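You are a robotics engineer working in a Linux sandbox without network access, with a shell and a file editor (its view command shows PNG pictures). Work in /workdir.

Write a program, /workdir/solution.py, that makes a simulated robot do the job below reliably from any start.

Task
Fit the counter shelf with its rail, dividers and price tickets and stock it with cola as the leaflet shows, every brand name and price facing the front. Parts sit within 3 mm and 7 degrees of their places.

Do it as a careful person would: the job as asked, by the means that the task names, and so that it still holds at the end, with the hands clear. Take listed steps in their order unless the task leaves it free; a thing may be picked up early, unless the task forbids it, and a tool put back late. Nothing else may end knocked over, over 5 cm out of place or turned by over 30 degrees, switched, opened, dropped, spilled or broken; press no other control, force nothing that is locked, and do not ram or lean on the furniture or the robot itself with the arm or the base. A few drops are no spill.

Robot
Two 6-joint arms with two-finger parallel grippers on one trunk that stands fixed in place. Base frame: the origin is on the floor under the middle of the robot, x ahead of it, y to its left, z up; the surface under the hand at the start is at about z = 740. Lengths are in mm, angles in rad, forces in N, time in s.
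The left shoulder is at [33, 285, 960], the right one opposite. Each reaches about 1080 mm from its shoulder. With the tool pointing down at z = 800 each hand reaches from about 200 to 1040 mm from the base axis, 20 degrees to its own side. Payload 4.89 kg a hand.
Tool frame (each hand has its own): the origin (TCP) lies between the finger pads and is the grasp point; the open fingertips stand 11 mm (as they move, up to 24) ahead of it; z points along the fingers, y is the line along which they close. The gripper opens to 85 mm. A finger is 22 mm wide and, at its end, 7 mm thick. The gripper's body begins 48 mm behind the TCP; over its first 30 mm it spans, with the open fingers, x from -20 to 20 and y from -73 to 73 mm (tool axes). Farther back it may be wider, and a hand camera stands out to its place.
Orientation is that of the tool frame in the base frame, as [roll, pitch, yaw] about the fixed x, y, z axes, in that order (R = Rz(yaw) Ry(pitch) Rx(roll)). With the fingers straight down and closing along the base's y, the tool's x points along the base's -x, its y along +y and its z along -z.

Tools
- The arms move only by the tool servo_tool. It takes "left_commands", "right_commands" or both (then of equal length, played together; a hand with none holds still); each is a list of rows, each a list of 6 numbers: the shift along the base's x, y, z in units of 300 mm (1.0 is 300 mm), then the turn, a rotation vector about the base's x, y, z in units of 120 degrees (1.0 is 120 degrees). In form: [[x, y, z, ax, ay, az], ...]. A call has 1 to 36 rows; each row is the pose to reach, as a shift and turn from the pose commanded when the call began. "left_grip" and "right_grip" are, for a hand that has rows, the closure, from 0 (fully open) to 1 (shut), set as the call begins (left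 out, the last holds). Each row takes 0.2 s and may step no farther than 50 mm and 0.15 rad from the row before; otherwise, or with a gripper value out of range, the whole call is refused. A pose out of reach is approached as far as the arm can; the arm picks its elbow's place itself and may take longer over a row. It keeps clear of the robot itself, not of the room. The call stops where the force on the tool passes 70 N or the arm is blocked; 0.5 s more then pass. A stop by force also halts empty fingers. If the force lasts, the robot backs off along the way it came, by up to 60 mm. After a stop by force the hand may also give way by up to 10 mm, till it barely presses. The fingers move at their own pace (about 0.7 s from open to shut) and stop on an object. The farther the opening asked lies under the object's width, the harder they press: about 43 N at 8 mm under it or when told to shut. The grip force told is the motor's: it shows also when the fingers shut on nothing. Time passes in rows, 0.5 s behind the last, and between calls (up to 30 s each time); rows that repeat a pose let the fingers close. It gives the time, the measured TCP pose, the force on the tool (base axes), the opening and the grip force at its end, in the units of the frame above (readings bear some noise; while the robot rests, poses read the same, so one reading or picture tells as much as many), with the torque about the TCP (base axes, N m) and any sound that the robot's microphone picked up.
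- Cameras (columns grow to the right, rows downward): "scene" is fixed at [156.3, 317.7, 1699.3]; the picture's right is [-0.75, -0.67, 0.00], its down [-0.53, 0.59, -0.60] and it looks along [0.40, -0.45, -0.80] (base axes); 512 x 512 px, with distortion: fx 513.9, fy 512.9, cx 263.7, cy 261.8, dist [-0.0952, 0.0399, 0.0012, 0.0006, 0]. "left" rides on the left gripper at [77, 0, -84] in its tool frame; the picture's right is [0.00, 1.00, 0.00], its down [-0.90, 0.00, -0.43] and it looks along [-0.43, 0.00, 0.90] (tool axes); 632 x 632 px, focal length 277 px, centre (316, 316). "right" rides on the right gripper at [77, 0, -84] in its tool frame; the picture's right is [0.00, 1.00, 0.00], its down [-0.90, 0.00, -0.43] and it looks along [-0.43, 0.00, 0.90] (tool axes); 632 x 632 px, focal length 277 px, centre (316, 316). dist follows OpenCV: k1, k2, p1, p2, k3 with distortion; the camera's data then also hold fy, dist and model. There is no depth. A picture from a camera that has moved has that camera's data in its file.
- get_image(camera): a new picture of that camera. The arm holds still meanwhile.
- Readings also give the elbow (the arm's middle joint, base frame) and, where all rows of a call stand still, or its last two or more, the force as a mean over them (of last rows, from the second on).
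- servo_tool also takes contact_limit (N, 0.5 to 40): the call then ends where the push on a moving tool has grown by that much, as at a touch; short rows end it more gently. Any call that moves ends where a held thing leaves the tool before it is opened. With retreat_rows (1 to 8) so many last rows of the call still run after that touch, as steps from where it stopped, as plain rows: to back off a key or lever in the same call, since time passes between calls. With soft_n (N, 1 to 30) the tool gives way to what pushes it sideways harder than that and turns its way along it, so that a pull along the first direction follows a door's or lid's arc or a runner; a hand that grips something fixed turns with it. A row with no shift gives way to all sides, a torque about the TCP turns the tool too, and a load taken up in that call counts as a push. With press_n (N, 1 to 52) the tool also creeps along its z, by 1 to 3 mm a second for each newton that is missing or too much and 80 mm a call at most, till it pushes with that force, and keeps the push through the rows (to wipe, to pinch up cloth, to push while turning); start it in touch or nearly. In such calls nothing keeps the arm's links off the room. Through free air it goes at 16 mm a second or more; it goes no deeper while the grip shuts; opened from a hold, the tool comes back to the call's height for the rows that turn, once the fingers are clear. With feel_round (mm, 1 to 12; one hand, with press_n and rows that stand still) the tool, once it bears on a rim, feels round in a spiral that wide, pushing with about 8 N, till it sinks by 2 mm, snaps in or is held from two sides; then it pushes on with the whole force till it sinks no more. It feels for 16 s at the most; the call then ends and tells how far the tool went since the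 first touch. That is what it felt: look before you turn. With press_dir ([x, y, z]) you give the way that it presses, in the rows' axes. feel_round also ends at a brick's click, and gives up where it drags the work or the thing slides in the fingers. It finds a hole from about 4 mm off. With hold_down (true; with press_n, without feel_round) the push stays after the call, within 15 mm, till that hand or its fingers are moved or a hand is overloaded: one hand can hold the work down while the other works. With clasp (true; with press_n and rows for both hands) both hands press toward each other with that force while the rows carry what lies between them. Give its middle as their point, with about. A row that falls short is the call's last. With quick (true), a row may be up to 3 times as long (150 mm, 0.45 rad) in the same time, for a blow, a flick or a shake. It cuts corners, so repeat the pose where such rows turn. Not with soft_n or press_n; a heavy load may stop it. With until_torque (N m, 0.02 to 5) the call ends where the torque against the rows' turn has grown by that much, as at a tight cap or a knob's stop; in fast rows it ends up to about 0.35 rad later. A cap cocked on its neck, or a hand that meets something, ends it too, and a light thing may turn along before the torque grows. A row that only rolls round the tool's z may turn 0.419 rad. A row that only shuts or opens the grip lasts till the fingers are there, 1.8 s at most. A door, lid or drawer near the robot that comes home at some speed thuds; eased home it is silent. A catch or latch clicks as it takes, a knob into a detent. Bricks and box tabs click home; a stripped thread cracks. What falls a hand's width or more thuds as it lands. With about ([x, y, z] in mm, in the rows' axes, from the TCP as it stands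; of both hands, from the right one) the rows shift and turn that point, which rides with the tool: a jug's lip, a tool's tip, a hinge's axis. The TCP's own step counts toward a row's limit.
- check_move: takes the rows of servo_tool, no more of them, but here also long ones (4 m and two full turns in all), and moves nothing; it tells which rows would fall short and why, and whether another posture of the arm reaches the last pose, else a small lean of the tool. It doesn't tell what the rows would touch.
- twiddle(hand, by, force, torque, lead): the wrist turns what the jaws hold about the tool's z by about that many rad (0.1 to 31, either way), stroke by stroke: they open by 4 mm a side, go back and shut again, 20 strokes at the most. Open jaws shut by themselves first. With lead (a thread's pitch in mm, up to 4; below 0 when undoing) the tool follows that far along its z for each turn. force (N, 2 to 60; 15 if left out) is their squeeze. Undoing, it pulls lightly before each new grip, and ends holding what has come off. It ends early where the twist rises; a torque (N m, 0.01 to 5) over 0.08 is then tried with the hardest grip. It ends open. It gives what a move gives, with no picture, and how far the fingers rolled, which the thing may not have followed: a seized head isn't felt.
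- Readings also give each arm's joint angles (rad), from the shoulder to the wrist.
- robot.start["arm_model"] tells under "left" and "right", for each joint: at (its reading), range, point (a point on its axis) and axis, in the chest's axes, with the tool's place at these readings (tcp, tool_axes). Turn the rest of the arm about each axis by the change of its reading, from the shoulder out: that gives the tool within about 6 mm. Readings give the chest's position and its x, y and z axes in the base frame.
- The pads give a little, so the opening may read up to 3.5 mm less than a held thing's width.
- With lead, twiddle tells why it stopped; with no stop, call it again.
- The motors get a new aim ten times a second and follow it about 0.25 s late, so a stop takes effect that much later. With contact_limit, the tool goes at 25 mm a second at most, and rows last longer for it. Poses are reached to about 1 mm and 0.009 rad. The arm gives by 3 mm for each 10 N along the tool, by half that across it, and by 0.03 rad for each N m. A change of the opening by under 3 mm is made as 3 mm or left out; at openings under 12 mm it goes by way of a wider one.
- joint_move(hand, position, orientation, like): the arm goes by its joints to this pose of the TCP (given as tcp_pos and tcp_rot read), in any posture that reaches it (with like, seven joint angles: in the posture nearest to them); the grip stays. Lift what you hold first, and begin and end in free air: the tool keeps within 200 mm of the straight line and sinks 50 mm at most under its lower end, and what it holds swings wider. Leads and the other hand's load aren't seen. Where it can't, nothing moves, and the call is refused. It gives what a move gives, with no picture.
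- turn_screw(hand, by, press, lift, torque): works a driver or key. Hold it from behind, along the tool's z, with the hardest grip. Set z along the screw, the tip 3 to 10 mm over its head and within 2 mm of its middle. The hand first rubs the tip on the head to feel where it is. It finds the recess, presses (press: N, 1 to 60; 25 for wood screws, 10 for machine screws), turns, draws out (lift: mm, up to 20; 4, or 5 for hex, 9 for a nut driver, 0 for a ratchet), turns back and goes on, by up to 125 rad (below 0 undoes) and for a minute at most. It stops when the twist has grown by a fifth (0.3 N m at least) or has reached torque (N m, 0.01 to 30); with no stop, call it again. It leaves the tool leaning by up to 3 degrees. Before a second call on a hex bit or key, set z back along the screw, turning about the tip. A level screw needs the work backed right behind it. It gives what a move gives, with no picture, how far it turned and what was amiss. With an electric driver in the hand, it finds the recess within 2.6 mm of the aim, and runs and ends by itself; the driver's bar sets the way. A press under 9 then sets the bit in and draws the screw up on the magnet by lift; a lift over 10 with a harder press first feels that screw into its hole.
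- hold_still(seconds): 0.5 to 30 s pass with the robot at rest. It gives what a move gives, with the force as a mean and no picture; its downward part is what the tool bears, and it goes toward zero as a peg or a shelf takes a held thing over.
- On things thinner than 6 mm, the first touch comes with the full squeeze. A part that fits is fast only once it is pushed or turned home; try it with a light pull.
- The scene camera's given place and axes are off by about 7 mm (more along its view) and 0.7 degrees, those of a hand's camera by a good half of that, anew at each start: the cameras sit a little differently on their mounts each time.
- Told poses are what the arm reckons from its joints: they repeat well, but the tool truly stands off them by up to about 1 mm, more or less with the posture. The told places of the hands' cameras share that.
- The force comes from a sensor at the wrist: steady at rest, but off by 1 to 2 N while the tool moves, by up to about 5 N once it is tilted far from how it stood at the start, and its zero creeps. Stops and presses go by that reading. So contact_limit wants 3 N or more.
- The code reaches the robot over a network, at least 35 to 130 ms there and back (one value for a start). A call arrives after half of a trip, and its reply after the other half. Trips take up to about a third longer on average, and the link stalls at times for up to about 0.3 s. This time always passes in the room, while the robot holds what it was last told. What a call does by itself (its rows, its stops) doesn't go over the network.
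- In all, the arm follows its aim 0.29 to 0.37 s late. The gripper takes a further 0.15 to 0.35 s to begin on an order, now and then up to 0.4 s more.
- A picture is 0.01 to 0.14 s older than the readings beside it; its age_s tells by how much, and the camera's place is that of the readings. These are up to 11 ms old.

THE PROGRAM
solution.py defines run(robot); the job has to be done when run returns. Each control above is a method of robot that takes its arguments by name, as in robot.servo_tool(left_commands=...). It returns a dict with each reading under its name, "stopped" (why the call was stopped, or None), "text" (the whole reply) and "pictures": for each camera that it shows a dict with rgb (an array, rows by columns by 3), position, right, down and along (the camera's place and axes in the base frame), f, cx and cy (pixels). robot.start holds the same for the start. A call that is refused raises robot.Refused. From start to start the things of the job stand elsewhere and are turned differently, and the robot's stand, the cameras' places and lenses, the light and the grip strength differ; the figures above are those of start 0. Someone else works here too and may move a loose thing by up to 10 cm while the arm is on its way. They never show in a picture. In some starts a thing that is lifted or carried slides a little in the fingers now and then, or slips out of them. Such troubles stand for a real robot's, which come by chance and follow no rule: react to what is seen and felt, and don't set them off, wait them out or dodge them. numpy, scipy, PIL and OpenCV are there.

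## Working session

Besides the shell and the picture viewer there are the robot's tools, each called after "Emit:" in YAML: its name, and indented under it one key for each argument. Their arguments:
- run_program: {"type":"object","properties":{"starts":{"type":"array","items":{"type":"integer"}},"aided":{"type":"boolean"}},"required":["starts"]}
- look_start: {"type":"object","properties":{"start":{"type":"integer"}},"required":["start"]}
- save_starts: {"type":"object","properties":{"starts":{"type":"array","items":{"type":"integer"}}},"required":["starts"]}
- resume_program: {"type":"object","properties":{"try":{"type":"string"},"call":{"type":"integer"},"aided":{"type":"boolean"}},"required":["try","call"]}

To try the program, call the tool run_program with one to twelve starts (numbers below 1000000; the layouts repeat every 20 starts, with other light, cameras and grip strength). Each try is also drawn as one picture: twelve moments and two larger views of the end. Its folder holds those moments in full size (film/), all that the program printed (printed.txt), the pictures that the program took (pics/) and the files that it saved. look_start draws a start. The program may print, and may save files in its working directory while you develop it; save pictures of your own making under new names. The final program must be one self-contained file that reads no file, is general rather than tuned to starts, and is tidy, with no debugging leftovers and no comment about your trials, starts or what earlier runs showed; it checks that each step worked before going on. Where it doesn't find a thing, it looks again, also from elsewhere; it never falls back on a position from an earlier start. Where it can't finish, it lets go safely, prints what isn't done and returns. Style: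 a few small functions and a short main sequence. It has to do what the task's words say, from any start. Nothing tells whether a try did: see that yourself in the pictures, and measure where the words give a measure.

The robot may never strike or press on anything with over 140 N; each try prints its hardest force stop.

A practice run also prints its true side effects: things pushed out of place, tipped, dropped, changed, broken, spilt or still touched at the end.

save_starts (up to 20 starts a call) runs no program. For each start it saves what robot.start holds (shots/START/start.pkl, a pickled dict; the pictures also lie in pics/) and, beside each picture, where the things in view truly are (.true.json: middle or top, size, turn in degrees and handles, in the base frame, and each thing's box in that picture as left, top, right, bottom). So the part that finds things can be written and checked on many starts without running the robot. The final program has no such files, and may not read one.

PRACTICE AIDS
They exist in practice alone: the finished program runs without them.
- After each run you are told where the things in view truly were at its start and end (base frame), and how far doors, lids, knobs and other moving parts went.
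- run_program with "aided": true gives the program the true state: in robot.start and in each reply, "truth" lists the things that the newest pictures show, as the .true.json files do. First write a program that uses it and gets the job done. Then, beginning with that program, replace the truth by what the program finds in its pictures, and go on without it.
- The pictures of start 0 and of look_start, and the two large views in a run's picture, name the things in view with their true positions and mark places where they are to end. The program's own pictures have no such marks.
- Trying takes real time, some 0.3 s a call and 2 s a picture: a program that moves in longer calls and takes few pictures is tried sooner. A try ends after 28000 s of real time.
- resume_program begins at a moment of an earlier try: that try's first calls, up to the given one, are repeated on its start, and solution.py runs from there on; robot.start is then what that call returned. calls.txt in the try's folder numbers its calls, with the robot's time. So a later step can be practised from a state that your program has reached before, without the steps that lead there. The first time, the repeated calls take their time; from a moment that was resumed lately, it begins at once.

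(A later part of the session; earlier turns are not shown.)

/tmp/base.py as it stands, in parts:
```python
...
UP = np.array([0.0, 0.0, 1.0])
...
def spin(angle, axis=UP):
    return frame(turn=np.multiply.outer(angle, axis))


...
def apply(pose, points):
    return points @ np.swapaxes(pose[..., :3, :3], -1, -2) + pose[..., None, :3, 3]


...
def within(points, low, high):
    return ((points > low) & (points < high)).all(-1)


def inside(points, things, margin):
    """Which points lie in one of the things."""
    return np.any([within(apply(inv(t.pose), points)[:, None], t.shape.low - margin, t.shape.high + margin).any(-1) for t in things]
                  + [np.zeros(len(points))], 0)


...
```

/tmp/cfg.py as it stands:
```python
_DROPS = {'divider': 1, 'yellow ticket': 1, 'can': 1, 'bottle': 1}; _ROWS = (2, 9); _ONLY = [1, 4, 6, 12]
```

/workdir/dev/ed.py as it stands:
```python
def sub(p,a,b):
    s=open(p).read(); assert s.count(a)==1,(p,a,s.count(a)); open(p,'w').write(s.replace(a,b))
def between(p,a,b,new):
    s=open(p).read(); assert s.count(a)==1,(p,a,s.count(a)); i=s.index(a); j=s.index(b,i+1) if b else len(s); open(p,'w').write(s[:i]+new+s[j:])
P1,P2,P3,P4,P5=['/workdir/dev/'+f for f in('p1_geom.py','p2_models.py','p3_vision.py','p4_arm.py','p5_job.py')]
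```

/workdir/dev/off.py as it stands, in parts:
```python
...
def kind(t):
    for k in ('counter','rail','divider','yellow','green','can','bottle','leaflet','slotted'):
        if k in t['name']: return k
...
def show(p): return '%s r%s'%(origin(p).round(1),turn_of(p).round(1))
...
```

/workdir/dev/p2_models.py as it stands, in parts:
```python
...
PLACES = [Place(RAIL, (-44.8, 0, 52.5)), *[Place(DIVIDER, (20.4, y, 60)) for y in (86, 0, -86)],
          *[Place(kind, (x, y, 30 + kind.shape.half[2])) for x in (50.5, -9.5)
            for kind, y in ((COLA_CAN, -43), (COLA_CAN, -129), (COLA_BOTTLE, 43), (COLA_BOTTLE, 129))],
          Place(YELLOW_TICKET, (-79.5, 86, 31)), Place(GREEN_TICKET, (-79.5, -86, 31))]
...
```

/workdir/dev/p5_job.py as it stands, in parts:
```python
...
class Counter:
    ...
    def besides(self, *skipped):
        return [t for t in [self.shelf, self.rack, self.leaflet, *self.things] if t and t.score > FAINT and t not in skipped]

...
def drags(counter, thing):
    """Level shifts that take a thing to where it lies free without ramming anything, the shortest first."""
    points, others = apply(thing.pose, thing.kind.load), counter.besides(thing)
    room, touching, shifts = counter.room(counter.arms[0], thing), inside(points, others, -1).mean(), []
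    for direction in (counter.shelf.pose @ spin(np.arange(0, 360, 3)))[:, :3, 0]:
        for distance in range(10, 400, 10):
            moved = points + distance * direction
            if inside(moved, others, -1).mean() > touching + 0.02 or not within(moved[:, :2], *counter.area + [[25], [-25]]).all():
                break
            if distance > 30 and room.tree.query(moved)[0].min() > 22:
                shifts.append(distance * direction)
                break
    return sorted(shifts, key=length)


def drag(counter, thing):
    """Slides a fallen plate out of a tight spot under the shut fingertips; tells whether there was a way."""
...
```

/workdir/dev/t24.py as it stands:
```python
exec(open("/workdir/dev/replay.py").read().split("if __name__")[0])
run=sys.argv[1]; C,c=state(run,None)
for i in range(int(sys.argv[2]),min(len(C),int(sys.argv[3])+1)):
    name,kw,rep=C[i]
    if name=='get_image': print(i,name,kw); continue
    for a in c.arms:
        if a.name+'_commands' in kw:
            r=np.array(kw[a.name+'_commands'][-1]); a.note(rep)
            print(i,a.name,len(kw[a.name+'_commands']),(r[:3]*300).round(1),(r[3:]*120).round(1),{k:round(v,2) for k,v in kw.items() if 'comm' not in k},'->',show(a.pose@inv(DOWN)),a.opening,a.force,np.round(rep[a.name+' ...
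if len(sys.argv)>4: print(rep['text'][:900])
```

```bash
cd /workdir; cat dev/mk.sh dev/tail.py dev/x_drop.py dev/ed.py dev/t8.py dev/t30.py dev/off.py; cat dev/lg.sh dev/lg2.sh; ls; ls dev
```

```text
#!/bin/bash
cd /workdir; cat dev/p[1-5]_*.py dev/tail.py "$@" > solution.py; python -c "import solution" && wc -l solution.py


# ================================================================ DEV TAIL
import pickle as _pk, time as _tm, traceback as _tb, zlib as _zl
_T0 = _tm.time(); np.set_printoptions(suppress=True, linewidth=200)
_LOGFILE = 'log.txt'
_P = None
def _log(*a):
    print('[%d %.0fs %.0fs]' % (_P.n if _P else 0, _P.clock if _P else 0, _tm.time() - _T0), *a, file=open(_LOGFILE, 'a'))
def _show(p): return '%s r%s' % (origin(p).round(1), turn_of(p).round(1))
class _Proxy:
    def __init__(s, robot, record=True):
        s.r = robot; s.start = robot.start; s.Refused = robot.Refused; s.n = 0; s.clock = 0; s.truth = list(robot.start.get('truth') or [])
        s.f = open('calls.pkl', 'wb') if record else None
        if s.f: _pk.dump(('start', {}, robot.start), s.f)
    def __getattr__(s, name):
        def call(**kw):
            rep = getattr(s.r, name)(**kw); s.n += 1; s.clock = rep.get('clock', s.clock)
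            if rep.get('truth'): s.truth = rep['truth']
            if s.f: _pk.dump((name, kw, rep), s.f); s.f.flush()
            if rep.get('stopped'): 'changed by as much' in rep['stopped'] or _log('  stopped:', rep['stopped'][:120])
            return rep
        return call
def _err(thing):
    name = thing.kind.name.split()[0] if thing.kind else 'counter'
    ts = [t for t in _P.truth if name in t['name']]
    if not ts: return ''
    c = origin(thing.pose) + (50 * UP if name == 'counter' else 0)
    t = min(ts, key=lambda t: length(np.subtract(t['centre'], c)))
    yaw = np.degrees(np.arctan2(thing.pose[1, 0], thing.pose[0, 0])) - t['yaw'] - (0 if name == 'divider' else 90)
    m = 180 if name in ('rail', 'divider') else 360
    return 'ERR %s yaw %.1f tilt %.1f/%s' % ((c - t['centre']).round(1), (yaw + m / 2) % m - m / 2, tilt_of(thing.pose), t['tilt'])
def _wrap(name, after=None, before=None):
    f = globals()[name]
    def g(*a, **k):
        if before: before(*a, **k)
        r = f(*a, **k)
        if after: after(r, *a, **k)
        return r
    globals()[name] = g
_View = View.__init__
def _vinit(s, picture, *a):
    _View(s, picture, *a); s.raw = picture['rgb']; s.n = _P.n if _P else 0
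View.__init__ = _vinit
_last = {}
_wrap('fit', lambda r, *a, **k: _last.update(support=r[1]))
_wrap('read_front', lambda r, *a: _last.update(label='lead %.0f' % r))
_wrap('judge', lambda r, *a: _last.setdefault('scores', []).append((round(float(_last['support']), 2), round(float(r[1]), 2))))
_wrap('measure', lambda r, c, t, v, *a: _log('  measure', t.kind.name, '%.2f' % r if r > FAINT else 'False', _show(t.pose), [s[1] for s in _last.get('scores', [])], _last.get('label', ''), len(v), _err(t)), lambda *a: _last.clear())
_wrap('locate_shelf', lambda r, c, v: _log('  shelf', _show(c.shelf.pose), '%.2f' % _last['support'], _err(c.shelf)))
_wrap('find_leaflet', lambda r, c, v: _log('  leaflet', c.leaflet and _show(c.leaflet.pose), '%.2f' % _last['support']))
_wrap('survey', lambda r, c: _log('SURVEYED', _show(c.shelf.pose), _err(c.shelf), [_show(a.mount) for a in c.arms], len(c.things), 'things', [round(float(min([misfit(t, c.goal(p)) for t in c.things if t.kind is p.kind] + [9])), 2) for p in PLACES]), lambda c: _log('SURVEY'))
_wrap('plan', lambda r, c, t, *a: _log('PLAN', t.kind.name, _show(t.pose), r and (r.arm.name, 'tilts %d %d' % (tilt_of(t.pose @ r.grasp.pose, -1), tilt_of(r.goal @ r.grasp.pose, -1)), float(r.grasp.width), _show(r.goal))))
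_wrap('take', lambda r, c, m: _log('  taken', _show(m.thing.pose), '%.2f' % _last['support'], m.arm.opening, _err(m.thing)))
_wrap('put_in', lambda r, c, m: _log('PUT', m.thing.kind.name, bool(m.arm.held) and 'STILL HELD' or '', [round(float(misfit(m.thing, c.goal(p))), 2) for p in PLACES if p.kind is m.thing.kind and length(origin(c.goal(p) - m.thing.pose)) < 30]))
_wrap('put_aside', lambda r, c, m: _log('ASIDE', m.thing.kind.name))
_wrap('drag', lambda r, c, t: _log('PLAN DRAG', r, _show(t.pose)))
_wrap('examine', None, lambda c, t: _log('EXAMINE', t.kind.name))
_line_up = Arm.line_up
def _lu(s, pose):
    f = lambda: '%s %s' % (origin((pose - s.held.pose) @ frame(-s.held.shape.half[2] * UP)).round(1), turn_of(pose @ inv(s.held.pose)).round(1))
    a, n = f(), _P.n; _line_up(s, pose); _log('  line_up', a, '->', f(), _P.n - n)
Arm.line_up = _lu
_Trouble = Trouble.__init__
def _tinit(s, *a):
    _Trouble(s, *a); _log('TROUBLE', *a, 'support %.2f' % _last.get('support', -1))
Trouble.__init__ = _tinit
_run = run
def run(robot, record=True):
    global _P
    _P = _Proxy(robot, record)
    try: _run(_P)
    except Exception:
        _log(_tb.format_exc()); raise
    _log('END')

# ---- drop harness
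_R = np.random.default_rng()
_servo, _take, _next = Arm.servo, take, next_place
_left = {}
def take(counter, move):
    giver = counter.holder(move.thing); _take(counter, move); k = move.thing.kind.name
    _left.setdefault(k, _DROPS.get(k, 0))
    move.arm.drop_in = None
    if _left[k] and not giver and not fallen(move.thing) and not getattr(counter, 'dirty', 0):
        _left[k] -= 1; move.arm.drop_in = int(_R.integers(*_ROWS)); counter.dirty = 1
_put = put_in
def put_in(counter, move):
    _put(counter, move); counter.dirty = 0
def _drop_servo(s, poses, **o):
    n = getattr(s, 'drop_in', None)
    if s.held and n is not None:
        if n >= len(poses) and not o: s.drop_in -= len(poses); return _servo(s, poses, **o)
        s.drop_in = None
        if o: return _servo(s, poses, **o)
        if n: _servo(s, poses[:n])
        g = s.grasp; _log('DROP', s.held.kind.name, _show(s.held.pose))
        _servo(s, poses[n:n + 2], **{s.name + '_grip': max(0, 1 - (g.width + 16) / 85.3)})
        _servo(s, np.array([s.aim] * 3), **{s.name + '_grip': min(1, 1 - (g.width - g.squeeze) / 85.3)})
        return _servo(s, poses[n + 2:], **o) if len(poses) > n + 2 else False
    return _servo(s, poses, **o)
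Arm.servo = _drop_servo
def next_place(counter, tries):
    for i, p in enumerate(PLACES):
        if i not in _ONLY: tries[p] = 99
    return _next(counter, tries)
TRIES = 7
def sub(p,a,b):
    s=open(p).read(); assert s.count(a)==1,(p,a,s.count(a)); open(p,'w').write(s.replace(a,b))
def between(p,a,b,new):
    s=open(p).read(); assert s.count(a)==1,(p,a,s.count(a)); i=s.index(a); j=s.index(b,i+1) if b else len(s); open(p,'w').write(s[:i]+new+s[j:])
P1,P2,P3,P4,P5=['/workdir/dev/'+f for f in('p1_geom.py','p2_models.py','p3_vision.py','p4_arm.py','p5_job.py')]
import time; t0=time.time()
from off import *
print('import',time.time()-t0,{k:len(v.grasps.pose) for k,v in KINDS.items()})
for n in map(int,sys.argv[1:]):
    c=world(n); out=[]
    for place in PLACES:
        goal=c.goal(place); t0=time.time()
        things=sorted((t for t in c.things if t.kind is place.kind and not any(length(origin(c.goal(p)-t.pose))<10 for p in PLACES)),key=lambda t:length(origin(t.pose-goal)))
        m=None
        for t in things:
            m=plan(c,t,goal@t.kind.symmetries,t.kind.lift,c.arms)
            if m: break
        if not m: out.append(f'{place.kind.name}:NONE{[origin(t.pose).round() for t in things]}'); continue
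        tool=m.thing.pose@m.grasp.pose
        w=c.room(m.arm).way(m.arm.rest,backed(tool),m.grasp.width+spare(m.grasp.width))
        out.append('%s:%s t%d/%d c%d%s %.1fs'%(place.kind.name[:3],m.arm.name[0],tilt_of(tool,-1),tilt_of(m.goal@m.grasp.pose,-1),m.grasp.cost,'' if w else ' NOWAY',time.time()-t0))
        m.thing.pose=m.goal
    print(n,' | '.join(out),flush=True)
exec(open("/workdir/dev/ev.py").read())
def scene(run,lo,hi,fallen_kind):
    C,c=state(run,None); mounts(run,c); ns=[i for i,x in enumerate(C) if x[0]=='get_image']
    first=[next(i for i in ns if C[i][1]['camera']==h) for h in('left','right')]
    V=[v for v in views_of(C,c,first+[i for i in ns if lo<=i<=hi]) if v.n>=lo]
    w=world(int(run.split('start')[1])); c.shelf,c.rack,c.area,c.field=w.shelf,w.rack,w.area,w.field; T={}
    for i in ns:
        if lo<=i<=hi:
            for t in C[i][2]['truth']: T[t['name'],tuple(np.round(np.array(t['centre'])/8))]=t
    odd=[]
    for t in T.values():
        k=kind(t)
        if k in KD and t['tilt']<3:
            if all(length(origin(u.pose)-t['centre'])>12 for u in c.things): c.things.append(Thing(KD[k].shape,tpose(t),KD[k])); c.things[-1].front_known=True
        elif k in KD: odd.append(t)
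    find_leaflet(c,V); _P.truth=odd or _P.truth
    for a in c.arms: a.pose=a.aim=a.rest; a.opening=85
    return c,V,odd
if __name__=='__main__':
  print({k:len(v.grasps.pose) for k,v in KD.items()})
  for run,lo,hi,k in [('016_start6',56,100,'divider'),('016_start9',56,100,'divider')]:
    c,V,odd=scene(run,lo,hi,k); print(odd[0]); find_missing(c,KD[k],V,[]); th=c.things[-1]
    t=time.time(); print(plan(c,th,hand_over_poses(th),0,c.arms) is not None,[s.round() for s in drags(c,th)[:6]],time.time()-t)
import sys,glob,pickle,time,os,re
sys.path.insert(0,'/workdir/dev')
for _f in sorted(glob.glob('/workdir/dev/p[1-5]_*.py')): exec(compile(open(_f).read(),_f,'exec'))
KD=dict(rail=RAIL,divider=DIVIDER,yellow=YELLOW_TICKET,green=GREEN_TICKET,can=COLA_CAN,bottle=COLA_BOTTLE)
def kind(t):
    for k in ('counter','rail','divider','yellow','green','can','bottle','leaflet','slotted'):
        if k in t['name']: return k
def tpose(t):
    k=kind(t); return frame(np.array(t['centre'])-(50*UP if k=='counter' else 0),UP*(t['yaw']+(0 if k=='divider' else 90)))
def layouts():
    out={}
    for l in open('/workdir/all.txt'):
        if l.startswith('---'): cur=out.setdefault(int(l.split()[1]),[]); continue
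        m=re.match(r'\s+(.*?) (\[.*?\]) (\[.*?\]) (\S+)',l); cur.append(dict(name=m[1],centre=eval(m[2]),yaw=float(m[4])))
    return out
def show(p): return '%s r%s'%(origin(p).round(1),turn_of(p).round(1))
def draw(v,items,others=(),z=1.):
    im=cv2.resize(v.raw,None,fx=z,fy=z,interpolation=cv2.INTER_CUBIC)
    for shape,pose in items:
        pts,px,out=trace(shape,pose,v,[o for o in others if o.pose is not pose],2,np.eye(4)); p0=v.project(apply(pose,pts))
        for p,q in zip(p0,px): cv2.circle(im,tuple(((p+.5)*z*8-4).astype(int)),int(5*min(z,2)),(0,255,0) if length(p-q)<1 else (255,0,0),-1,cv2.LINE_AA,3)
    return im
def crop(v,th,W,size=380):
    px=v.project(apply(th.pose,th.shape.skin)); lo,hi=px.min(0),px.max(0); r=(hi-lo).max()/2+8; c=(lo+hi)/2; z=min(8,size/2/r)
    im=draw(v,[(th.shape,th.pose)],W,z); return cv2.getRectSubPix(im,(size,size),tuple(map(float,c*z)))[::-1,::-1,::-1]
def mont(ims,n,f='/workdir/pics/a.png'):
    ims=list(ims)
    while len(ims)%n: ims.append(ims[0]*0)
    cv2.imwrite(f,np.vstack([np.hstack(ims[i:i+n]) for i in range(0,len(ims),n)]))
class Dummy:
    def __init__(s,n): s.start=pickle.load(open(f'/workdir/shots/{n}/start.pkl','rb'))
def world(n):
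    c=Counter(Dummy(n))
    for a in c.arms: a.pose=a.aim=a.rest
    for t in layouts()[n]:
        k=kind(t)
        if k=='counter': c.shelf=Thing(SHELF,tpose(t))
        elif k in KD: c.things.append(Thing(KD[k].shape,tpose(t),KD[k])); c.things[-1].front_known=True
        elif k=='leaflet': c.leaflet=Thing(LEAFLET,tpose(t)@frame((-97,0,-133)))
    rail=[t.pose for t in c.things if t.kind is RAIL][0]
    c.rack=Thing(RACK,rail@frame((-36,0,-30))); c.field=np.percentile([origin(t.pose)[:2] for t in c.things],[0,100],axis=0)
    c.area=origin(c.shelf.pose)[:2]+[[-267,-700],[490,700]]
    return c
np.set_printoptions(suppress=True,linewidth=200)
def calls(run):
    f=open(f'/workdir/runs/{run}/calls.pkl','rb'); out=[]
    try:
        while True: out.append(pickle.load(f))
    except EOFError: return out
def pics(run,ns,ncol,sc=.6,f='/workdir/pics/a.png'):
    C=calls(run); ims=[]
    for n in ns:
        im=list(C[n][2]['pictures'].values())[0]['rgb'][::-1,::-1,::-1]
        im=cv2.resize(im,None,fx=sc,fy=sc,interpolation=cv2.INTER_AREA if sc<1 else cv2.INTER_CUBIC); cv2.putText(im,'%d %s'%(n,C[n][1].get('camera','')),(5,15),0,.5,(0,0,255),2); ims.append(im)
    mont(ims,ncol,f)
#!/bin/bash
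# brief view of the logs of a run number
for r in /workdir/runs/$1_start*; do echo "== $(basename $r): $(grep '^\[.*\] PUT' $r/log.txt | sed 's/.*PUT \(...\).*\[\(.*\)\]/\1\2/' | tr '\n' ' ')"; grep -E 'TROUBLE|stopped|ASIDE|EXAMINE|False|None|Error|END|STILL|SURVEYED' $r/log.txt | sed -E 's/SURVEYED.*\] ([0-9]+ things)/SURVEYED \1/; s/(9\.0, )+9\.0/9../' | cut -c1-170; done
#!/bin/bash
# digest of one run: events, and the measures of things that are tilted or faint
awk '/DROP|TROUBLE|stopped|ASIDE|EXAMINE|PLAN|PUT|taken|Error|END/ {print; next} /measure/ { if ($0 !~ /tilt 0\.[0-9]\/0$/ || /False/) print }' /workdir/runs/$1/log.txt | sed -E 's/^\[([0-9]+) [0-9]+s ([0-9]+)s\]/\1 \2s/; s/\[ +/[/g; s/ +/ /g; s/\. / /g; s/\.\]/]/g' | cut -c1-${2:-170}
all.txt
dev
pics
runs
shots
solution.py
start0
aided2.py
base.py
base2.py
cal.pkl
cls.py
col.py
ed.py
ev.py
fitshelf.py
grip.py
lg.sh
lg2.sh
mk.sh
mont.py
mp.py
off.py
p1_geom.py
p2_models.py
p3_vision.py
p4_arm.py
p5_job.py
replay.py
solution_aided.py
t1.py
t10.py
t11.py
t2.py
t20.py
t21.py
t22.py
t23.py
t24.py
t25.py
t26.py
t27.py
t28.py
t29.py
t3.py
t30.py
t4.py
t5.py
t6.py
t7.py
t8.py
t9.py
tail.py
tex_bottle.npy
tex_can.npy
u.py
x_drop.py
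x_short.py
```

```bash
cd /workdir/dev; cat > /tmp/e.py <<'EOF'
import sys; sys.path.insert(0,'/workdir/dev')
from ed import *
sub(P5,'''    points, others = apply(thing.pose, thing.kind.load), counter.besides(thing)
    room, touching, shifts = counter.room(counter.arms[0], thing), inside(points, others, -1).mean(), []''',
'''    points, others = apply(thing.pose, thing.shape.marks.point) + 2.5 * UP, counter.besides(thing)
    room, touching, shifts = counter.room(counter.arms[0], thing), inside(points, others, 1).sum(), []''')
sub(P5,"inside(moved, others, -1).mean() > touching + 0.02","inside(moved, others, 1).sum() > touching + 1")
EOF
python /tmp/e.py; sed -i 's/KINDS.items()/KD.items()/; s/m.grasp.width+spare(m.grasp.width)/m.grasp.width+m.grasp.spare/' t8.py; (time python t30.py) 2>&1 | tail -12 & (time python t8.py 0 1 2 3 4 5 6 7 8 9) 2>&1 | cut -c1-420; wait
```

```text
[98 15s]   measure divider 0.64 [611.5  52.  750. ] r[65.6 74.7 74.7] [0.36, 0.32, 0.21, 0.64]  14 ERR [ 0.5 -1.   1. ] yaw -0.6 tilt 90.0/88
[98 15s] PLAN divider [611.5  52.  750. ] r[65.6 74.7 74.7] None
False [array([-35., 166.,   0.]), array([-44., 164.,   0.]), array([-53., 162.,   0.]), array([-73., 164.,   0.]), array([-65., 168.,   0.]), array([-82., 160.,   0.])] 1.5024750232696533
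[98 21s]   leaflet [871.4   7.8 740. ] r[0.  0.  3.3] 0.81
{'name': 'shelf divider', 'centre': [508.0, -29.0, 747.0], 'size': [123.0, 4.0, 60.0], 'yaw': -90.0, 'tilt': 82, 'foot_top_z': [740.0, 755.0]}
[98 30s]   measure divider 0.60 [508.1 -27.8 748. ] r[ 69.1 -69.5 -69.5] [0.84, 0.18, 0.32, 0.6]  14 ERR [0.1 1.2 1. ] yaw -0.3 tilt 90.0/82
[98 30s] PLAN divider [508.1 -27.8 748. ] r[ 69.1 -69.5 -69.5] None
False [array([ 62., 190.,   0.]), array([ 85., 192.,   0.]), array([ 75., 196.,   0.]), array([ 72., 270.,   0.]), array([  17., -330.,    0.]), array([  36., -338.,    0.])] 0.9806532859802246

real	0m32.320s
user	0m31.337s
sys	0m0.885s
import 0.9661438465118408 {'rail': 156, 'divider': 192, 'yellow': 176, 'green': 176, 'can': 1296, 'bottle': 960}
0 rai:r t0/0 c0 0.5s | div:r t0/0 c0 1.2s | div:r t0/0 c0 1.4s | div:r t0/0 c0 2.1s | can:r t0/0 c0 2.1s | can:r t0/0 c0 0.4s | bot:r t0/0 c0 0.4s | bot:r t0/0 c0 0.5s | can:r t0/0 c0 0.7s | can:r t0/0 c0 0.3s | bot:l t0/0 c0 1.6s | bot:l t0/0 c0 0.2s | yel:r t0/0 c0 0.3s | gre:r t0/0 c0 0.3s
1 rai:l t0/0 c0 0.4s | div:l t0/0 c0 1.5s | div:r t0/0 c0 1.6s | div:r t0/0 c0 1.8s | can:r t0/0 c0 0.8s | can:r t0/0 c0 0.7s | bot:l t0/0 c0 1.2s | bot:l t0/0 c0 0.2s | can:r t0/0 c0 0.4s | can:r t0/0 c0 0.2s | bot:l t0/0 c0 2.1s | bot:l t0/0 c0 0.2s | yel:r t0/0 c0 0.3s | gre:r t0/0 c0 0.3s
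2 rai:r t0/0 c0 0.4s | div:l t0/0 c0 1.3s | div:r t0/0 c0 1.4s | div:r t0/0 c0 1.6s | can:r t0/0 c0 1.3s | can:r t0/0 c0 0.4s | bot:l t14/14 c0 0.9s | bot:l t0/0 c0 0.3s | can:r t0/0 c0 0.4s | can:r t0/0 c0 0.2s | bot:l t0/0 c0 0.5s | bot:l t0/0 c0 0.3s | yel:r t0/0 c0 0.3s | gre:r t0/0 c0 0.3s
3 rai:r t0/0 c0 0.4s | div:r t0/0 c0 1.4s | div:r t0/0 c0 1.8s | div:r t0/0 c0 1.5s | can:r t0/0 c0 0.7s | can:r t0/0 c0 0.3s | bot:l t0/0 c0 0.8s | bot:l t0/0 c0 0.4s | can:r t0/0 c0 0.4s | can:r t0/0 c0 0.3s | bot:l t0/0 c0 0.3s | bot:l t0/0 c0 0.2s | yel:r t0/0 c0 0.7s | gre:r t0/0 c0 0.3s
4 rai:l t0/0 c0 0.9s | div:l t0/0 c0 1.5s | div:l t0/0 c0 1.5s | div:r t0/0 c0 1.7s | can:l t15/15 c0 0.7s | can:r t0/0 c0 0.3s | bot:l t0/0 c0 0.4s | bot:l t0/0 c0 0.6s | can:r t0/0 c0 0.3s | can:r t0/0 c0 0.5s | bot:l t0/0 c0 0.5s | bot:l t0/0 c0 0.2s | yel:r t0/0 c0 0.3s | gre:r t0/0 c0 0.3s
5 rai:r t0/0 c0 0.5s | div:l t0/0 c0 1.5s | div:r t0/0 c0 1.8s | div:l t0/0 c0 1.7s | can:r t0/0 c0 1.0s | can:r t0/0 c0 0.3s | bot:r t0/0 c0 1.3s | bot:l t0/0 c0 3.3s | can:r t0/0 c0 0.4s | can:r t0/0 c0 1.1s | bot:l t0/0 c0 1.4s | bot:l t0/0 c0 0.3s | yel:r t0/0 c0 0.3s | gre:r t0/0 c0 0.3s
6 rai:r t0/0 c0 0.4s | div:l t0/0 c0 1.3s | div:r t0/0 c0 1.5s | div:l t0/0 c0 1.7s | can:r t0/0 c0 0.3s | can:r t0/0 c0 0.4s | bot:l t0/0 c0 0.3s | bot:l t0/0 c0 0.8s | can:r t0/0 c0 0.3s | can:r t0/0 c0 0.3s | bot:l t0/0 c0 0.4s | bot:l t0/0 c0 0.2s | yel:r t0/0 c0 0.3s | gre:r t0/0 c0 0.3s
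7 rai:r t0/0 c0 0.5s | div:l t0/0 c0 1.7s | div:r t0/0 c0 2.0s | div:l t0/0 c0 1.9s | can:r t0/0 c0 0.6s | can:r t0/0 c0 0.5s | bot:l t0/0 c0 0.5s | bot:l t0/0 c0 0.6s | can:r t0/0 c0 0.4s | can:r t0/0 c0 0.3s | bot:l t0/0 c0 0.5s | bot:l t0/0 c0 0.2s | yel:r t0/0 c0 0.3s | gre:r t0/0 c0 0.3s
8 rai:l t0/0 c0 0.4s | div:l t0/0 c8 1.6s | div:l t0/0 c0 1.7s | div:l t0/0 c0 2.0s | can:r t0/0 c0 1.0s | can:r t0/0 c0 0.4s | bot:l t0/0 c0 25.4s | bot:l t15/15 c0 0.5s | can:r t0/0 c0 0.9s | can:r t0/0 c8 0.3s | bot:l t0/0 c0 0.3s | bot:l t0/0 c0 0.2s | yel:r t0/0 c0 0.3s | gre:r t0/0 c0 0.3s
9 rai:r t0/0 c0 0.4s | div:r t0/0 c0 1.5s | div:r t0/0 c0 1.7s | div:r t0/0 c8 1.6s | can:r t0/0 c0 0.9s | can:r t0/0 c0 0.4s | bot:r t0/0 c0 2.0s | bot:l t0/0 c0 0.5s | can:r t0/0 c0 2.0s | can:r t0/0 c0 0.2s | bot:r t0/0 c0 0.4s | bot:l t0/0 c0 0.2s | yel:r t0/0 c0 0.3s | gre:r t0/0 c0 0.3s

real	2m15.521s
user	2m13.962s
sys	0m1.147s
```

```bash
cd /workdir/dev; cat > /tmp/e.py <<'EOF'
import sys; sys.path.insert(0,'/workdir/dev')
from ed import *
between(P5,'def drags(counter, thing):','def drag(counter','''def drags(counter, thing):
    """Level shifts that take a thing to where it lies free, those that meet the least on their way first."""
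    points, others = apply(thing.pose, thing.shape.marks.point) + 2.5 * UP, counter.besides(thing)
    room, touching, shifts = counter.room(counter.arms[0], thing), inside(points, others, 1).sum(), {}
    for direction in (counter.shelf.pose @ spin(np.arange(0, 360, 3)))[:, :3, 0]:
        met = []
        for distance in range(10, 400, 10):
            moved = points + distance * direction
            met.append(inside(moved, others, 1).sum())
            if met[-1] > touching + 10 or not within(moved[:, :2], *counter.area + [[25], [-25]]).all():
                break
            if distance > 30 and room.tree.query(moved)[0].min() > 22:
                shifts[tuple(distance * direction)] = distance + 3 * sum(met)
                break
    return np.array(sorted(shifts, key=shifts.get))


''')
EOF
python /tmp/e.py; (time python t30.py) 2>&1 | tail -12 | cut -c1-300 & (time python t8.py 10 11 12 13 14 15 16 17 18 19) 2>&1 | cut -c1-420; wait; ./lg2.sh 016_start6 | head -12;  ./lg2.sh 016_start9 | head -12; sed -n '52,60p' ../runs/016_start6/calls.txt | cut -c1-150
```

```text
[98 17s]   measure divider 0.64 [611.5  52.  750. ] r[65.6 74.7 74.7] [0.36, 0.32, 0.21, 0.64]  14 ERR [ 0.5 -1.   1. ] yaw -0.6 tilt 90.0/88
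[98 17s] PLAN divider [611.5  52.  750. ] r[65.6 74.7 74.7] None
False [array([-82., 160.,   0.]), array([-73., 164.,   0.]), array([-65., 168.,   0.]), array([ -9., 170.,   0.]), array([-53., 162.,   0.]), array([-35., 166.,   0.])] 2.189500331878662
[98 25s]   leaflet [871.4   7.8 740. ] r[0.  0.  3.3] 0.81
{'name': 'shelf divider', 'centre': [508.0, -29.0, 747.0], 'size': [123.0, 4.0, 60.0], 'yaw': -90.0, 'tilt': 82, 'foot_top_z': [740.0, 755.0]}
[98 35s]   measure divider 0.60 [508.1 -27.8 748. ] r[ 69.1 -69.5 -69.5] [0.84, 0.18, 0.32, 0.6]  14 ERR [0.1 1.2 1. ] yaw -0.3 tilt 90.0/82
[98 35s] PLAN divider [508.1 -27.8 748. ] r[ 69.1 -69.5 -69.5] None
False [array([ 73., 342.,   0.]), array([ 72., 270.,   0.]), array([ 62., 190.,   0.]), array([ 75., 196.,   0.]), array([  36., -338.,    0.]), array([ 85., 192.,   0.])] 1.6021528244018555

real	0m38.268s
user	0m34.643s
sys	0m1.259s
import 1.6265459060668945 {'rail': 156, 'divider': 192, 'yellow': 176, 'green': 176, 'can': 1296, 'bottle': 960}
10 rai:r t0/0 c0 0.4s | div:l t0/0 c0 1.9s | div:r t0/0 c0 2.1s | div:l t0/0 c0 2.1s | can:r t0/0 c0 0.4s | can:r t0/0 c0 0.4s | bot:l t0/0 c0 0.7s | bot:l t0/0 c0 0.5s | can:r t0/0 c0 0.3s | can:r t0/0 c0 0.6s | bot:l t0/0 c0 0.6s | bot:l t0/0 c0 0.2s | yel:r t0/0 c0 0.3s | gre:l t0/0 c0 0.4s
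11 rai:r t0/0 c0 0.5s | div:l t0/0 c0 2.0s | div:l t0/0 c0 2.0s | div:r t0/0 c0 1.4s | can:r t0/0 c0 1.3s | can:r t0/0 c0 0.5s | bot:l t0/0 c0 0.8s | bot:l t0/0 c0 0.3s | can:r t0/0 c0 0.3s | can:r t0/0 c0 0.4s | bot:l t0/0 c0 1.6s | bot:l t0/0 c0 0.3s | yel:r t0/0 c0 0.7s | gre:r t0/0 c0 0.3s
12 rai:r t0/0 c0 0.5s | div:l t0/0 c0 1.8s | div:r t0/0 c0 2.3s | div:l t0/0 c0 2.0s | can:r t0/0 c0 1.2s | can:r t0/0 c0 2.7s | bot:l t0/0 c0 0.5s | bot:l t0/0 c0 0.9s | can:r t0/0 c0 0.6s | can:r t0/0 c0 0.6s | bot:l t0/0 c0 0.9s | bot:l t0/0 c0 0.3s | yel:r t0/0 c0 0.4s | gre:r t0/0 c0 0.4s
13 rai:r t0/0 c0 0.5s | div:l t0/0 c0 1.8s | div:r t0/0 c0 2.0s | div:l t0/0 c0 2.0s | can:r t0/0 c0 0.4s | can:r t0/0 c0 1.3s | bot:l t0/0 c0 4.2s | bot:l t0/0 c0 0.4s | can:r t0/0 c0 0.4s | can:r t0/0 c0 0.4s | bot:l t0/0 c0 1.4s | bot:l t0/0 c0 0.3s | yel:r t0/0 c0 0.3s | gre:r t0/0 c0 0.4s
14 rai:r t0/0 c0 0.4s | div:l t0/0 c0 1.6s | div:r t0/0 c0 1.7s | div:r t0/0 c0 2.0s | can:r t0/0 c0 0.7s | can:r t0/0 c0 0.7s | bot:r t0/0 c0 0.5s | bot:l t0/0 c0 0.6s | can:r t0/0 c0 0.6s | can:r t0/0 c0 0.3s | bot:l t0/0 c0 0.3s | bot:l t0/0 c0 0.3s | yel:r t0/0 c0 0.3s | gre:r t0/0 c0 0.4s
15 rai:l t0/0 c0 0.4s | div:l t0/0 c0 1.6s | div:l t0/0 c0 1.8s | div:l t0/0 c0 2.0s | can:r t0/0 c0 1.6s | can:r t0/0 c0 0.4s | bot:l t0/0 c0 0.7s | bot:l t0/0 c0 0.8s | can:r t0/0 c0 1.8s | can:r t0/0 c0 0.3s | bot:l t0/0 c0 0.4s | bot:l t0/0 c0 0.3s | yel:r t0/0 c0 0.3s | gre:r t0/0 c0 0.3s
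16 rai:r t0/0 c0 0.4s | div:l t0/0 c0 1.9s | div:r t0/0 c0 2.0s | div:l t0/0 c0 2.1s | can:r t0/0 c0 0.8s | can:r t0/0 c0 0.5s | bot:l t0/0 c0 0.4s | bot:l t14/14 c0 0.5s | can:r t0/0 c0 1.0s | can:r t0/0 c0 0.3s | bot:l t0/0 c0 0.3s | bot:l t0/0 c0 0.2s | yel:r t0/0 c0 0.3s | gre:r t0/0 c0 0.3s
17 rai:r t0/0 c0 0.5s | div:r t0/0 c0 1.7s | div:r t0/0 c0 1.9s | div:l t0/0 c0 2.1s | can:r t0/0 c0 0.9s | can:r t0/0 c0 0.6s | bot:l t15/15 c0 0.7s | bot:l t0/0 c0 0.3s | can:r t0/0 c0 0.4s | can:r t0/0 c0 0.3s | bot:r t0/0 c0 0.4s | bot:l t0/0 c0 0.2s | yel:r t0/0 c0 0.3s | gre:r t0/0 c0 0.3s
18 rai:l t0/0 c0 0.4s | div:r t0/0 c0 1.6s | div:r t0/0 c0 1.8s | div:l t0/0 c0 2.1s | can:r t0/0 c0 1.7s | can:r t0/0 c0 1.0s | bot:l t0/0 c0 1.1s | bot:l t0/0 c0 0.8s | can:r t0/0 c0 0.5s | can:r t0/0 c0 0.3s | bot:l t0/0 c0 0.5s | bot:l t0/0 c0 0.2s | yel:r t0/0 c0 0.3s | gre:r t0/0 c0 0.3s
19 rai:l t0/0 c0 0.5s | div:l t0/0 c0 1.5s | div:l t0/0 c0 1.9s | div:l t0/0 c0 2.0s | can:r t0/0 c0 0.4s | can:r t0/0 c0 0.5s | bot:l t0/0 c0 0.5s | bot:l t0/0 c0 0.3s | can:r t0/0 c0 0.4s | can:r t0/0 c0 0.3s | bot:l t0/0 c0 0.3s | bot:l t0/0 c0 0.2s | yel:r t0/0 c0 0.3s | gre:r t0/0 c0 0.3s

real	2m2.793s
user	1m57.121s
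sys	0m1.325s
44 163s PLAN divider [540.3 37.3 778 ] r[0 0 97.3] ('left', 'tilts 0 0', 4.0, '[747.5 85.5 800 ] r[0 0 180]')
51 193s taken [540.4 36.7 778 ] r[0 0 97] 0.84 4.0 ERR [0.4 -1.3 0 ] yaw 0.0 tilt 0.0/0
53 197s DROP divider [605.9 53.1 858.8] r[-0.1 -0.1 124.7]
55 200s TROUBLE the divider slipped out support 0.84
100 317s measure divider 0.55 [575.9 79.4 750 ] r[7.4 -123.7 -123.7] [0.55, 0.55, 0.47, 0.55] 14 ERR [-35.1 26.4 1 ] yaw 88.9 tilt 90.0/88
100 318s EXAMINE divider
112 354s measure divider 0.46 [576.8 74.6 750 ] r[9.1 -122.9 -122.9] [0.52, 0.17, 0.46, 0.43] 3 ERR [-34.2 21.6 1 ] yaw -89.5 tilt 90.0/88
112 354s PLAN divider [576.8 74.6 750 ] r[9.1 -122.9 -122.9] None
112 355s PLAN divider [576.8 74.6 750 ] r[9.1 -122.9 -122.9] ('left', 'tilts 0 45', 60.0, '[560 0 1040] r[0 166.3 68.9]')
121 370s TROUBLE the fingers missed the divider support 0.52
166 453s measure divider 0.53 [576.5 75.3 750 ] r[7.6 -123.7 -123.7] [0.53, 0.31, 0.53, 0.52] 14 ERR [-35.5 26.3 1 ] yaw 89.0 tilt 90.0/88
166 453s EXAMINE divider
44 168s PLAN divider [434.2 -9.2 778 ] r[-0 -0 -90.7] ('right', 'tilts 0 0', 4.0, '[647.6 -12.5 800 ] r[-0 -0 -179.9]')
51 198s taken [434 -8.4 778 ] r[-0 -0 -90.7] 0.86 4.1 ERR [0 1.6 0 ] yaw 0.3 tilt 0.0/0
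53 202s DROP divider [467.8 -8.8 858.1] r[-0.1 -0 -105.5]
55 205s TROUBLE the divider slipped out support 0.86
100 323s measure divider 0.49 [476.7 4.5 748 ] r[1.4 126.6 126.6] [0.4, 0.26, 0.49, 0.43] 14 ERR [-31.3 33.5 1 ] yaw 88.7 tilt 90.0/82
100 323s EXAMINE divider
114 370s measure divider 0.17 [476.5 6.5 748 ] r[1.7 126.5 126.5] [0.22, 0.19, 0.17, 0.12] 3 ERR [-31.5 35.5 1 ] yaw 88.5 tilt 90.0/82
114 370s PLAN divider [476.5 6.5 748 ] r[1.7 126.5 126.5] None
114 370s PLAN divider [476.5 6.5 748 ] r[1.7 126.5 126.5] ('left', 'tilts 0 45', 60.0, '[560 0 1040] r[0 166.3 68.9]')
123 385s TROUBLE the fingers missed the divider support 0.57
168 468s measure divider 0.45 [476.7 3.6 748 ] r[1.1 126.8 126.8] [0.63, 0.51, 0.45, 0.35] 14 ERR [-31.3 32.6 2 ] yaw 89.0 tilt 90.0/82
168 468s EXAMINE divider
52 126.8 s servo_tool
53 128.3 s servo_tool
54 129.4 s servo_tool
55 131.4 s servo_tool
56 132.7 s servo_tool
57 134.5 s servo_tool
58 136.4 s servo_tool
59 138.0 s servo_tool
60 141.8 s servo_tool
```

```bash
cd /workdir/dev; cat > /tmp/e.py <<'EOF'
import sys; sys.path.insert(0,'/workdir/dev')
from ed import *
sub(P5,"apply(thing.pose, thing.shape.marks.point) + 2.5 * UP","apply(thing.pose, thing.shape.skin[::3]) + 2.5 * UP")
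sub(P5,"if met[-1] > touching + 10 or","if met[-1] > touching + 30 or")
EOF
python /tmp/e.py; cat >> t30.py <<'EOF'
    print(show(c.shelf.pose),show(c.rack.pose),len(th.shape.skin))
EOF
(time python t30.py) 2>&1 | tail -12 | cut -c1-300
```

```text
False [array([ -9., 170.,   0.]), array([-18., 169.,   0.]), array([-35., 166.,   0.]), array([-27., 168.,   0.]), array([-44., 164.,   0.]), array([-53., 162.,   0.])] 2.146738052368164
[727.   0. 740.] r[0. 0. 0.] [552.3 -53.4 740. ] r[0. 0. 7.] 2086
[98 24s]   leaflet [871.4   7.8 740. ] r[0.  0.  3.3] 0.81
{'name': 'shelf divider', 'centre': [508.0, -29.0, 747.0], 'size': [123.0, 4.0, 60.0], 'yaw': -90.0, 'tilt': 82, 'foot_top_z': [740.0, 755.0]}
[98 34s]   measure divider 0.60 [508.1 -27.8 748. ] r[ 69.1 -69.5 -69.5] [0.84, 0.18, 0.32, 0.6]  14 ERR [0.1 1.2 1. ] yaw -0.3 tilt 90.0/82
[98 34s] PLAN divider [508.1 -27.8 748. ] r[ 69.1 -69.5 -69.5] None
False [array([ 71., 333.,   0.]), array([ 72., 270.,   0.]), array([ 62., 190.,   0.]), array([  18., -340.,    0.]), array([  -0., -340.,    0.]), array([ 59., 375.,   0.])] 2.4433698654174805
[ 627. -100.  740.] r[0. 0. 0.] [ 433.  -102.4  740. ] r[ 0.  0. -1.] 2086

real	0m37.692s
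user	0m35.980s
sys	0m1.124s
```

```bash
cd /workdir; cat > dev/x_only.py <<'EOF'

_next = next_place
def next_place(counter, tries):
    for i, p in enumerate(PLACES):
        if i not in _ONLY: tries[p] = 99
    return _next(counter, tries)
TRIES = 7
_run2 = run
def run(robot):
    print(list(robot.start))
    _run2(robot)
EOF
echo "_ONLY=[1]" > /tmp/cfg.py; dev/mk.sh dev/x_only.py /tmp/cfg.py; cd dev; python t24.py 016_start6 53 60 | cut -c1-200;  python t24.py 016_start9 53 60 | cut -c1-200
```

```text
1479 solution.py
53 left 4 [65.  16.3  0. ] [-0.  -0.  27.7] {} -> [605.9  53.1 880.2] r[  0.1  -0.  -55.3] 4.0 [-0.5 -0.2 -0.6]  
54 left 2 [32.5  8.1  0. ] [-0.  -0.  13.8] {'left_grip': np.float64(0.77)} -> [637.9  61.  879.8] r[  0.    0.2 -41.3] 20.0 [-0.4 -0.5  0.3]  
55 left 3 [0. 0. 0.] [-0. -0. -0.] {'left_grip': 1} -> [638.   61.1 879.7] r[  0.    0.2 -41.3] 0.0 [-0.8 -1.   0.1]  
56 right 3 [0. 0. 0.] [-0.  0. -0.] {'right_grip': 0.0} -> [ 470.3 -449.4 1130.2] r[ 0.  -0.1 -0. ] 85.1 [ 0.1 -0.1  0.7]  
57 left 3 [0. 0. 0.] [-0. -0. -0.] {'left_grip': 0.77} -> [638.   61.1 879.7] r[  0.    0.2 -41.3] 20.0 [-0.5 -0.6 -0.1]  
58 left 3 [ 0.  0. 30.] [-0. -0. -0.] {'contact_limit': 10} -> [637.9  61.1 909.2] r[  0.    0.2 -41.3] 20.0 [-0.4 -0.2 -0.4]  
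59 left 4 [  0.    0.  110.6] [ 0. -0. -0.] {} -> [ 638.    61.2 1020.1] r[  0.    0.2 -41.3] 20.0 [-0.4 -0.3 -0.4]  
60 left 15 [-167.9  388.9  110. ] [-0.  -0.  41.5] {} -> [ 470.   450.5 1130.2] r[-0.3 -0.2 -0.2] 20.0 [-0.2 -0.7  0.1]  
53 right 2 [33.6 -0.7  0. ] [ -0.    0.  -14.9] {} -> [467.8  -8.8 879.5] r[-0.   0.1 74.5] 4.1 [-0.6 -0.1 -0.5]  
54 right 2 [33.6 -0.7  0. ] [ -0.    0.  -14.9] {'right_grip': np.float64(0.77)} -> [501.4 -10.3 879.2] r[-0.   0.3 59.8] 20.0 [-0.7  0.2 -0.4]  
55 right 3 [0. 0. 0.] [-0. -0. -0.] {'right_grip': 1} -> [501.4 -10.3 879.2] r[-0.   0.3 59.3] 0.0 [-0.8  0.4 -0.2]  
56 left 3 [0. 0. 0.] [ 0.  0. -0.] {'left_grip': 0.0} -> [ 469.9  449.7 1130.1] r[ 0.1 -0.  -0.2] 85.1 [-0.1  0.1 -0.1]  
57 right 3 [0. 0. 0.] [-0. -0. -0.] {'right_grip': 0.77} -> [501.4 -10.3 879.2] r[-0.   0.3 59.3] 20.0 [-0.9  0.3 -0.2]  
58 right 3 [ 0. -0. 30.] [-0. -0. -0.] {'contact_limit': 10} -> [501.5 -10.2 909.1] r[-0.   0.3 59.3] 20.0 [-0.3  0.5 -0.1]  
59 right 4 [  0.    0.  110.6] [-0. -0. -0.] {} -> [ 501.6   -9.8 1019.9] r[-0.1  0.2 59.3] 20.0 [-0.4  0.  -0.4]  
60 right 16 [ -31.2 -440.3  110. ] [ -0.   -0.  -59.6] {} -> [ 469.9 -450.  1129.9] r[ 0.2 -0.1  0. ] 20.0 [0.1 0.5 0.2]  
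```

Emit:
resume_program:
  try: "016_start6"
  call: 61
  aided: true

```text
start 6: the program ran to its end; ended at 858 s after 319 calls; force stops 0; side effects: none; picture: runs/017_start6/film.png
truly, at the start (base frame, mm): front rail middle [588.0, -49.0, 770.0], turned -83.0 degrees; shelf divider middle [540.0, 38.0, 778.0], turned -83.0 degrees; shelf divider middle [564.0, -145.0, 778.0], turned -83.0 degrees; shelf divider middle [503.0, 41.0, 778.0], turned -83.0 degrees; yellow price ticket middle [534.0, -197.0, 773.0], turned -83.0 degrees; green price ticket middle [522.0, -103.0, 773.0], turned -83.0 degrees; small cola bottle middle [885.0, 408.0, 838.0], turned -138.0 degrees; small cola bottle middle [729.0, 251.0, 838.0], turned -155.0 degrees; small cola bottle middle [880.0, 260.0, 838.0], turned 119.0 degrees; small cola bottle middle [655.0, 344.0, 838.0], turned 129.0 degrees; slim cola can middle [771.0, -246.0, 807.0], turned -6.0 degrees; slim cola can middle [602.0, -314.0, 807.0], turned -112.0 degrees; slim cola can middle [809.0, -373.0, 807.0], turned 103.0 degrees; slim cola can middle [655.0, -426.0, 807.0], turned 75.0 degrees; slotted block middle [552.0, -53.0, 750.0], turned -83.0 degrees; counter shelf middle [727.0, 0.0, 790.0], turned -90.0 degrees
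truly, at the end (base frame, mm): 
['stopped', 'text', 'clock', 'left_tcp_pos', 'left_tcp_rot', 'left_contact_force', 'left_mean force', 'left_torque', 'left_grip_width', 'left_grasp_force', 'left_joint angles', 'left_elbow', 'right_tcp_pos', 'right_tcp_rot', 'right_contact_force', 'right_mean force', 'right_torque', 'right_grip_width', 'right_grasp_force', 'right_joint angles', 'right_elbow', "left joints allow a turn about the tool's z of", 'chest position', 'chest axes', 'truth', 'pictures', 'arm_model']
Looking again: the left arm did not get there (out of reach).
Looking again: the left arm did not get there (stopped in row 2 (left hand): the held thing left the tool; the commanded pose is now the measured one).
Not done: rail at (-44.8, 0), divider at (20.4, 0), divider at (20.4, -86), can at (50.5, -43), can at (50.5, -129), bottle at (50.5, 43), bottle at (50.5, 129), can at (-9.5, -43), can at (-9.5, -129), bottle at (-9.5, 43), bottle at (-9.5, 129), yellow ticket at (-79.5, 86), green ticket at (-79.5, -86)
```

```bash
cd /workdir; dev/lg2.sh 017_start6 200; ls runs/017_start6 runs/017_start6/film
```

```text
41 226s measure divider 0.69 [611.5 52.6 748 ] r[65.7 74.6 74.6] [0.72, 0.19, 0.69, 0.66] 14 ERR [0.5 -0.4 -1 ] yaw -0.7 tilt 90.0/88
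41 239s EXAMINE divider
53 277s measure divider 0.51 [611.8 51.2 750 ] r[65.4 75 75 ] [0.58, 0.22, 0.38, 0.51] 3 ERR [0.8 -1.8 1 ] yaw -0.1 tilt 90.0/88
53 277s PLAN divider [611.8 51.2 750 ] r[65.4 75 75 ] None
53 277s PLAN divider [611.8 51.2 750 ] r[65.4 75 75 ] None
53 278s PLAN divider [611.8 51.2 750 ] r[65.4 75 75 ] None
61 303s TROUBLE the left arm did not get there (out of reach) support 0.68
106 388s measure divider False [611.8 51.2 750 ] r[65.4 75 75 ] [0.13, 0.08, 0.09, 0.15] 14 ERR [4.8 -64.8 3 ] yaw 5.9 tilt 90.0/87
106 398s measure divider 0.51 [606.7 114.6 748 ] r[68.4 70.7 70.7] [0.73, 0.6, 0.51, 0.51] 14 ERR [-0.3 -1.4 1 ] yaw -0.1 tilt 90.0/87
106 398s EXAMINE divider
119 437s measure divider 0.42 [607.4 114.6 748 ] r[68.6 70.3 70.3] [0.65, 0.57, 0.42, 0.41] 3 ERR [0.4 -1.4 1 ] yaw -0.6 tilt 90.0/87
119 437s PLAN divider [607.4 114.6 748 ] r[68.6 70.3 70.3] None
119 438s PLAN divider [607.4 114.6 748 ] r[68.6 70.3 70.3] ('left', 'tilts 0 44', 60.0, '[560 0 1040] r[0 166.3 68.9]')
128 456s stopped: stopped in row 2 (left hand): the held thing left the tool; the commanded pose is now the measured one
128 456s TROUBLE the left arm did not get there (stopped in row 2 (left hand): the held thing left the tool; the commanded pose is now the measured one) support 0.64
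173 543s measure divider 0.54 [608.2 114.3 748 ] r[69.5 69 69 ] [0.8, 0.42, 0.54, 0.54] 14 ERR [0.2 -0.7 2 ] yaw -0.4 tilt 90.0/84
173 543s EXAMINE divider
186 579s measure divider 0.46 [608.7 114 748 ] r[69.3 69.3 69.3] [0.7, 0.69, 0.45, 0.46] 3 ERR [0.7 -1 2 ] yaw -0.0 tilt 90.0/84
186 579s PLAN divider [608.7 114 748 ] r[69.3 69.3 69.3] None
186 579s PLAN divider [608.7 114 748 ] r[69.3 69.3 69.3] None
186 580s PLAN divider [608.7 114 748 ] r[69.3 69.3 69.3] None
195 607s EXAMINE divider
209 634s measure divider 0.21 [608.8 207.1 742 ] r[69.7 68.6 68.6] [0.27, 0.04, 0.16, 0.21] 3 ERR [0.8 13.1 0 ] yaw 0.1 tilt 90.0/90
209 634s PLAN DRAG True [608.8 207.1 742 ] r[69.7 68.6 68.6]
209 634s EXAMINE divider
223 662s measure divider 0.45 [608.7 193.6 742 ] r[69.5 68.9 68.9] [0.58, 0.59, 0.45, 0.45] 3 ERR [0.7 -0.4 0 ] yaw 0.4 tilt 90.0/90
223 662s PLAN divider [608.7 193.6 742 ] r[69.5 68.9 68.9] None
223 663s PLAN divider [608.7 193.6 742 ] r[69.5 68.9 68.9] ('left', 'tilts 0 45', 60.0, '[560 0 1040] r[45 0 0]')
231 678s taken [608.7 194.1 742 ] r[69.6 68.8 68.8] 0.82 59.9 ERR [0.7 0.1 0 ] yaw 0.3 tilt 90.0/90
236 693s measure divider 0.59 [547.8 -0.4 1039.5] r[44.8 -0.1 0.3] [0.59, 0.65] 2 ERR [0.8 -1.4 0.5] yaw 0.2 tilt 44.8/135
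236 694s PLAN divider [547.8 -0.4 1039.5] r[44.8 -0.1 0.3] ('right', 'tilts 44 0', 4.0, '[747.8 85.6 800 ] r[0 0 -0.1]')
245 718s taken [547.8 0.4 1039.5] r[44.8 -0.4 -0.3] 0.82 4.0 ERR [0.8 -0.6 -0.5] yaw -0.4 tilt 44.8/135
252 738s measure divider 0.32 [735.4 85.1 858.5] r[0.2 -0.3 -0.7] [0.32, 0.31] 2 ERR [0.4 0.1 1.5] yaw 0.3 tilt 0.4/180
271 779s measure divider 0.62 [749.9 86.1 800 ] r[0 0 0.4] [0.66, 0.66, 0.62, 0.62] 2 ERR [0.9 0.1 0 ] yaw 0.4 tilt 0.0/180
271 779s PUT divider [0.6]
317 876s measure divider 0.61 [749 85.5 800 ] r[0 0 0.3] [0.74, 0.74, 0.61, 0.61] 14 ERR [0 -0.5 0 ] yaw 0.3 tilt 0.0/180
319 889s END
runs/017_start6:
calls.pkl
calls.txt
film
film.png
log.txt
pics
printed.txt
solution.py

runs/017_start6/film:
00_0s.png
01_27s.png
02_59s.png
03_119s.png
04_152s.png
05_190s.png
06_267s.png
07_337s.png
08_431s.png
09_568s.png
10_708s.png
11_858s.png
```

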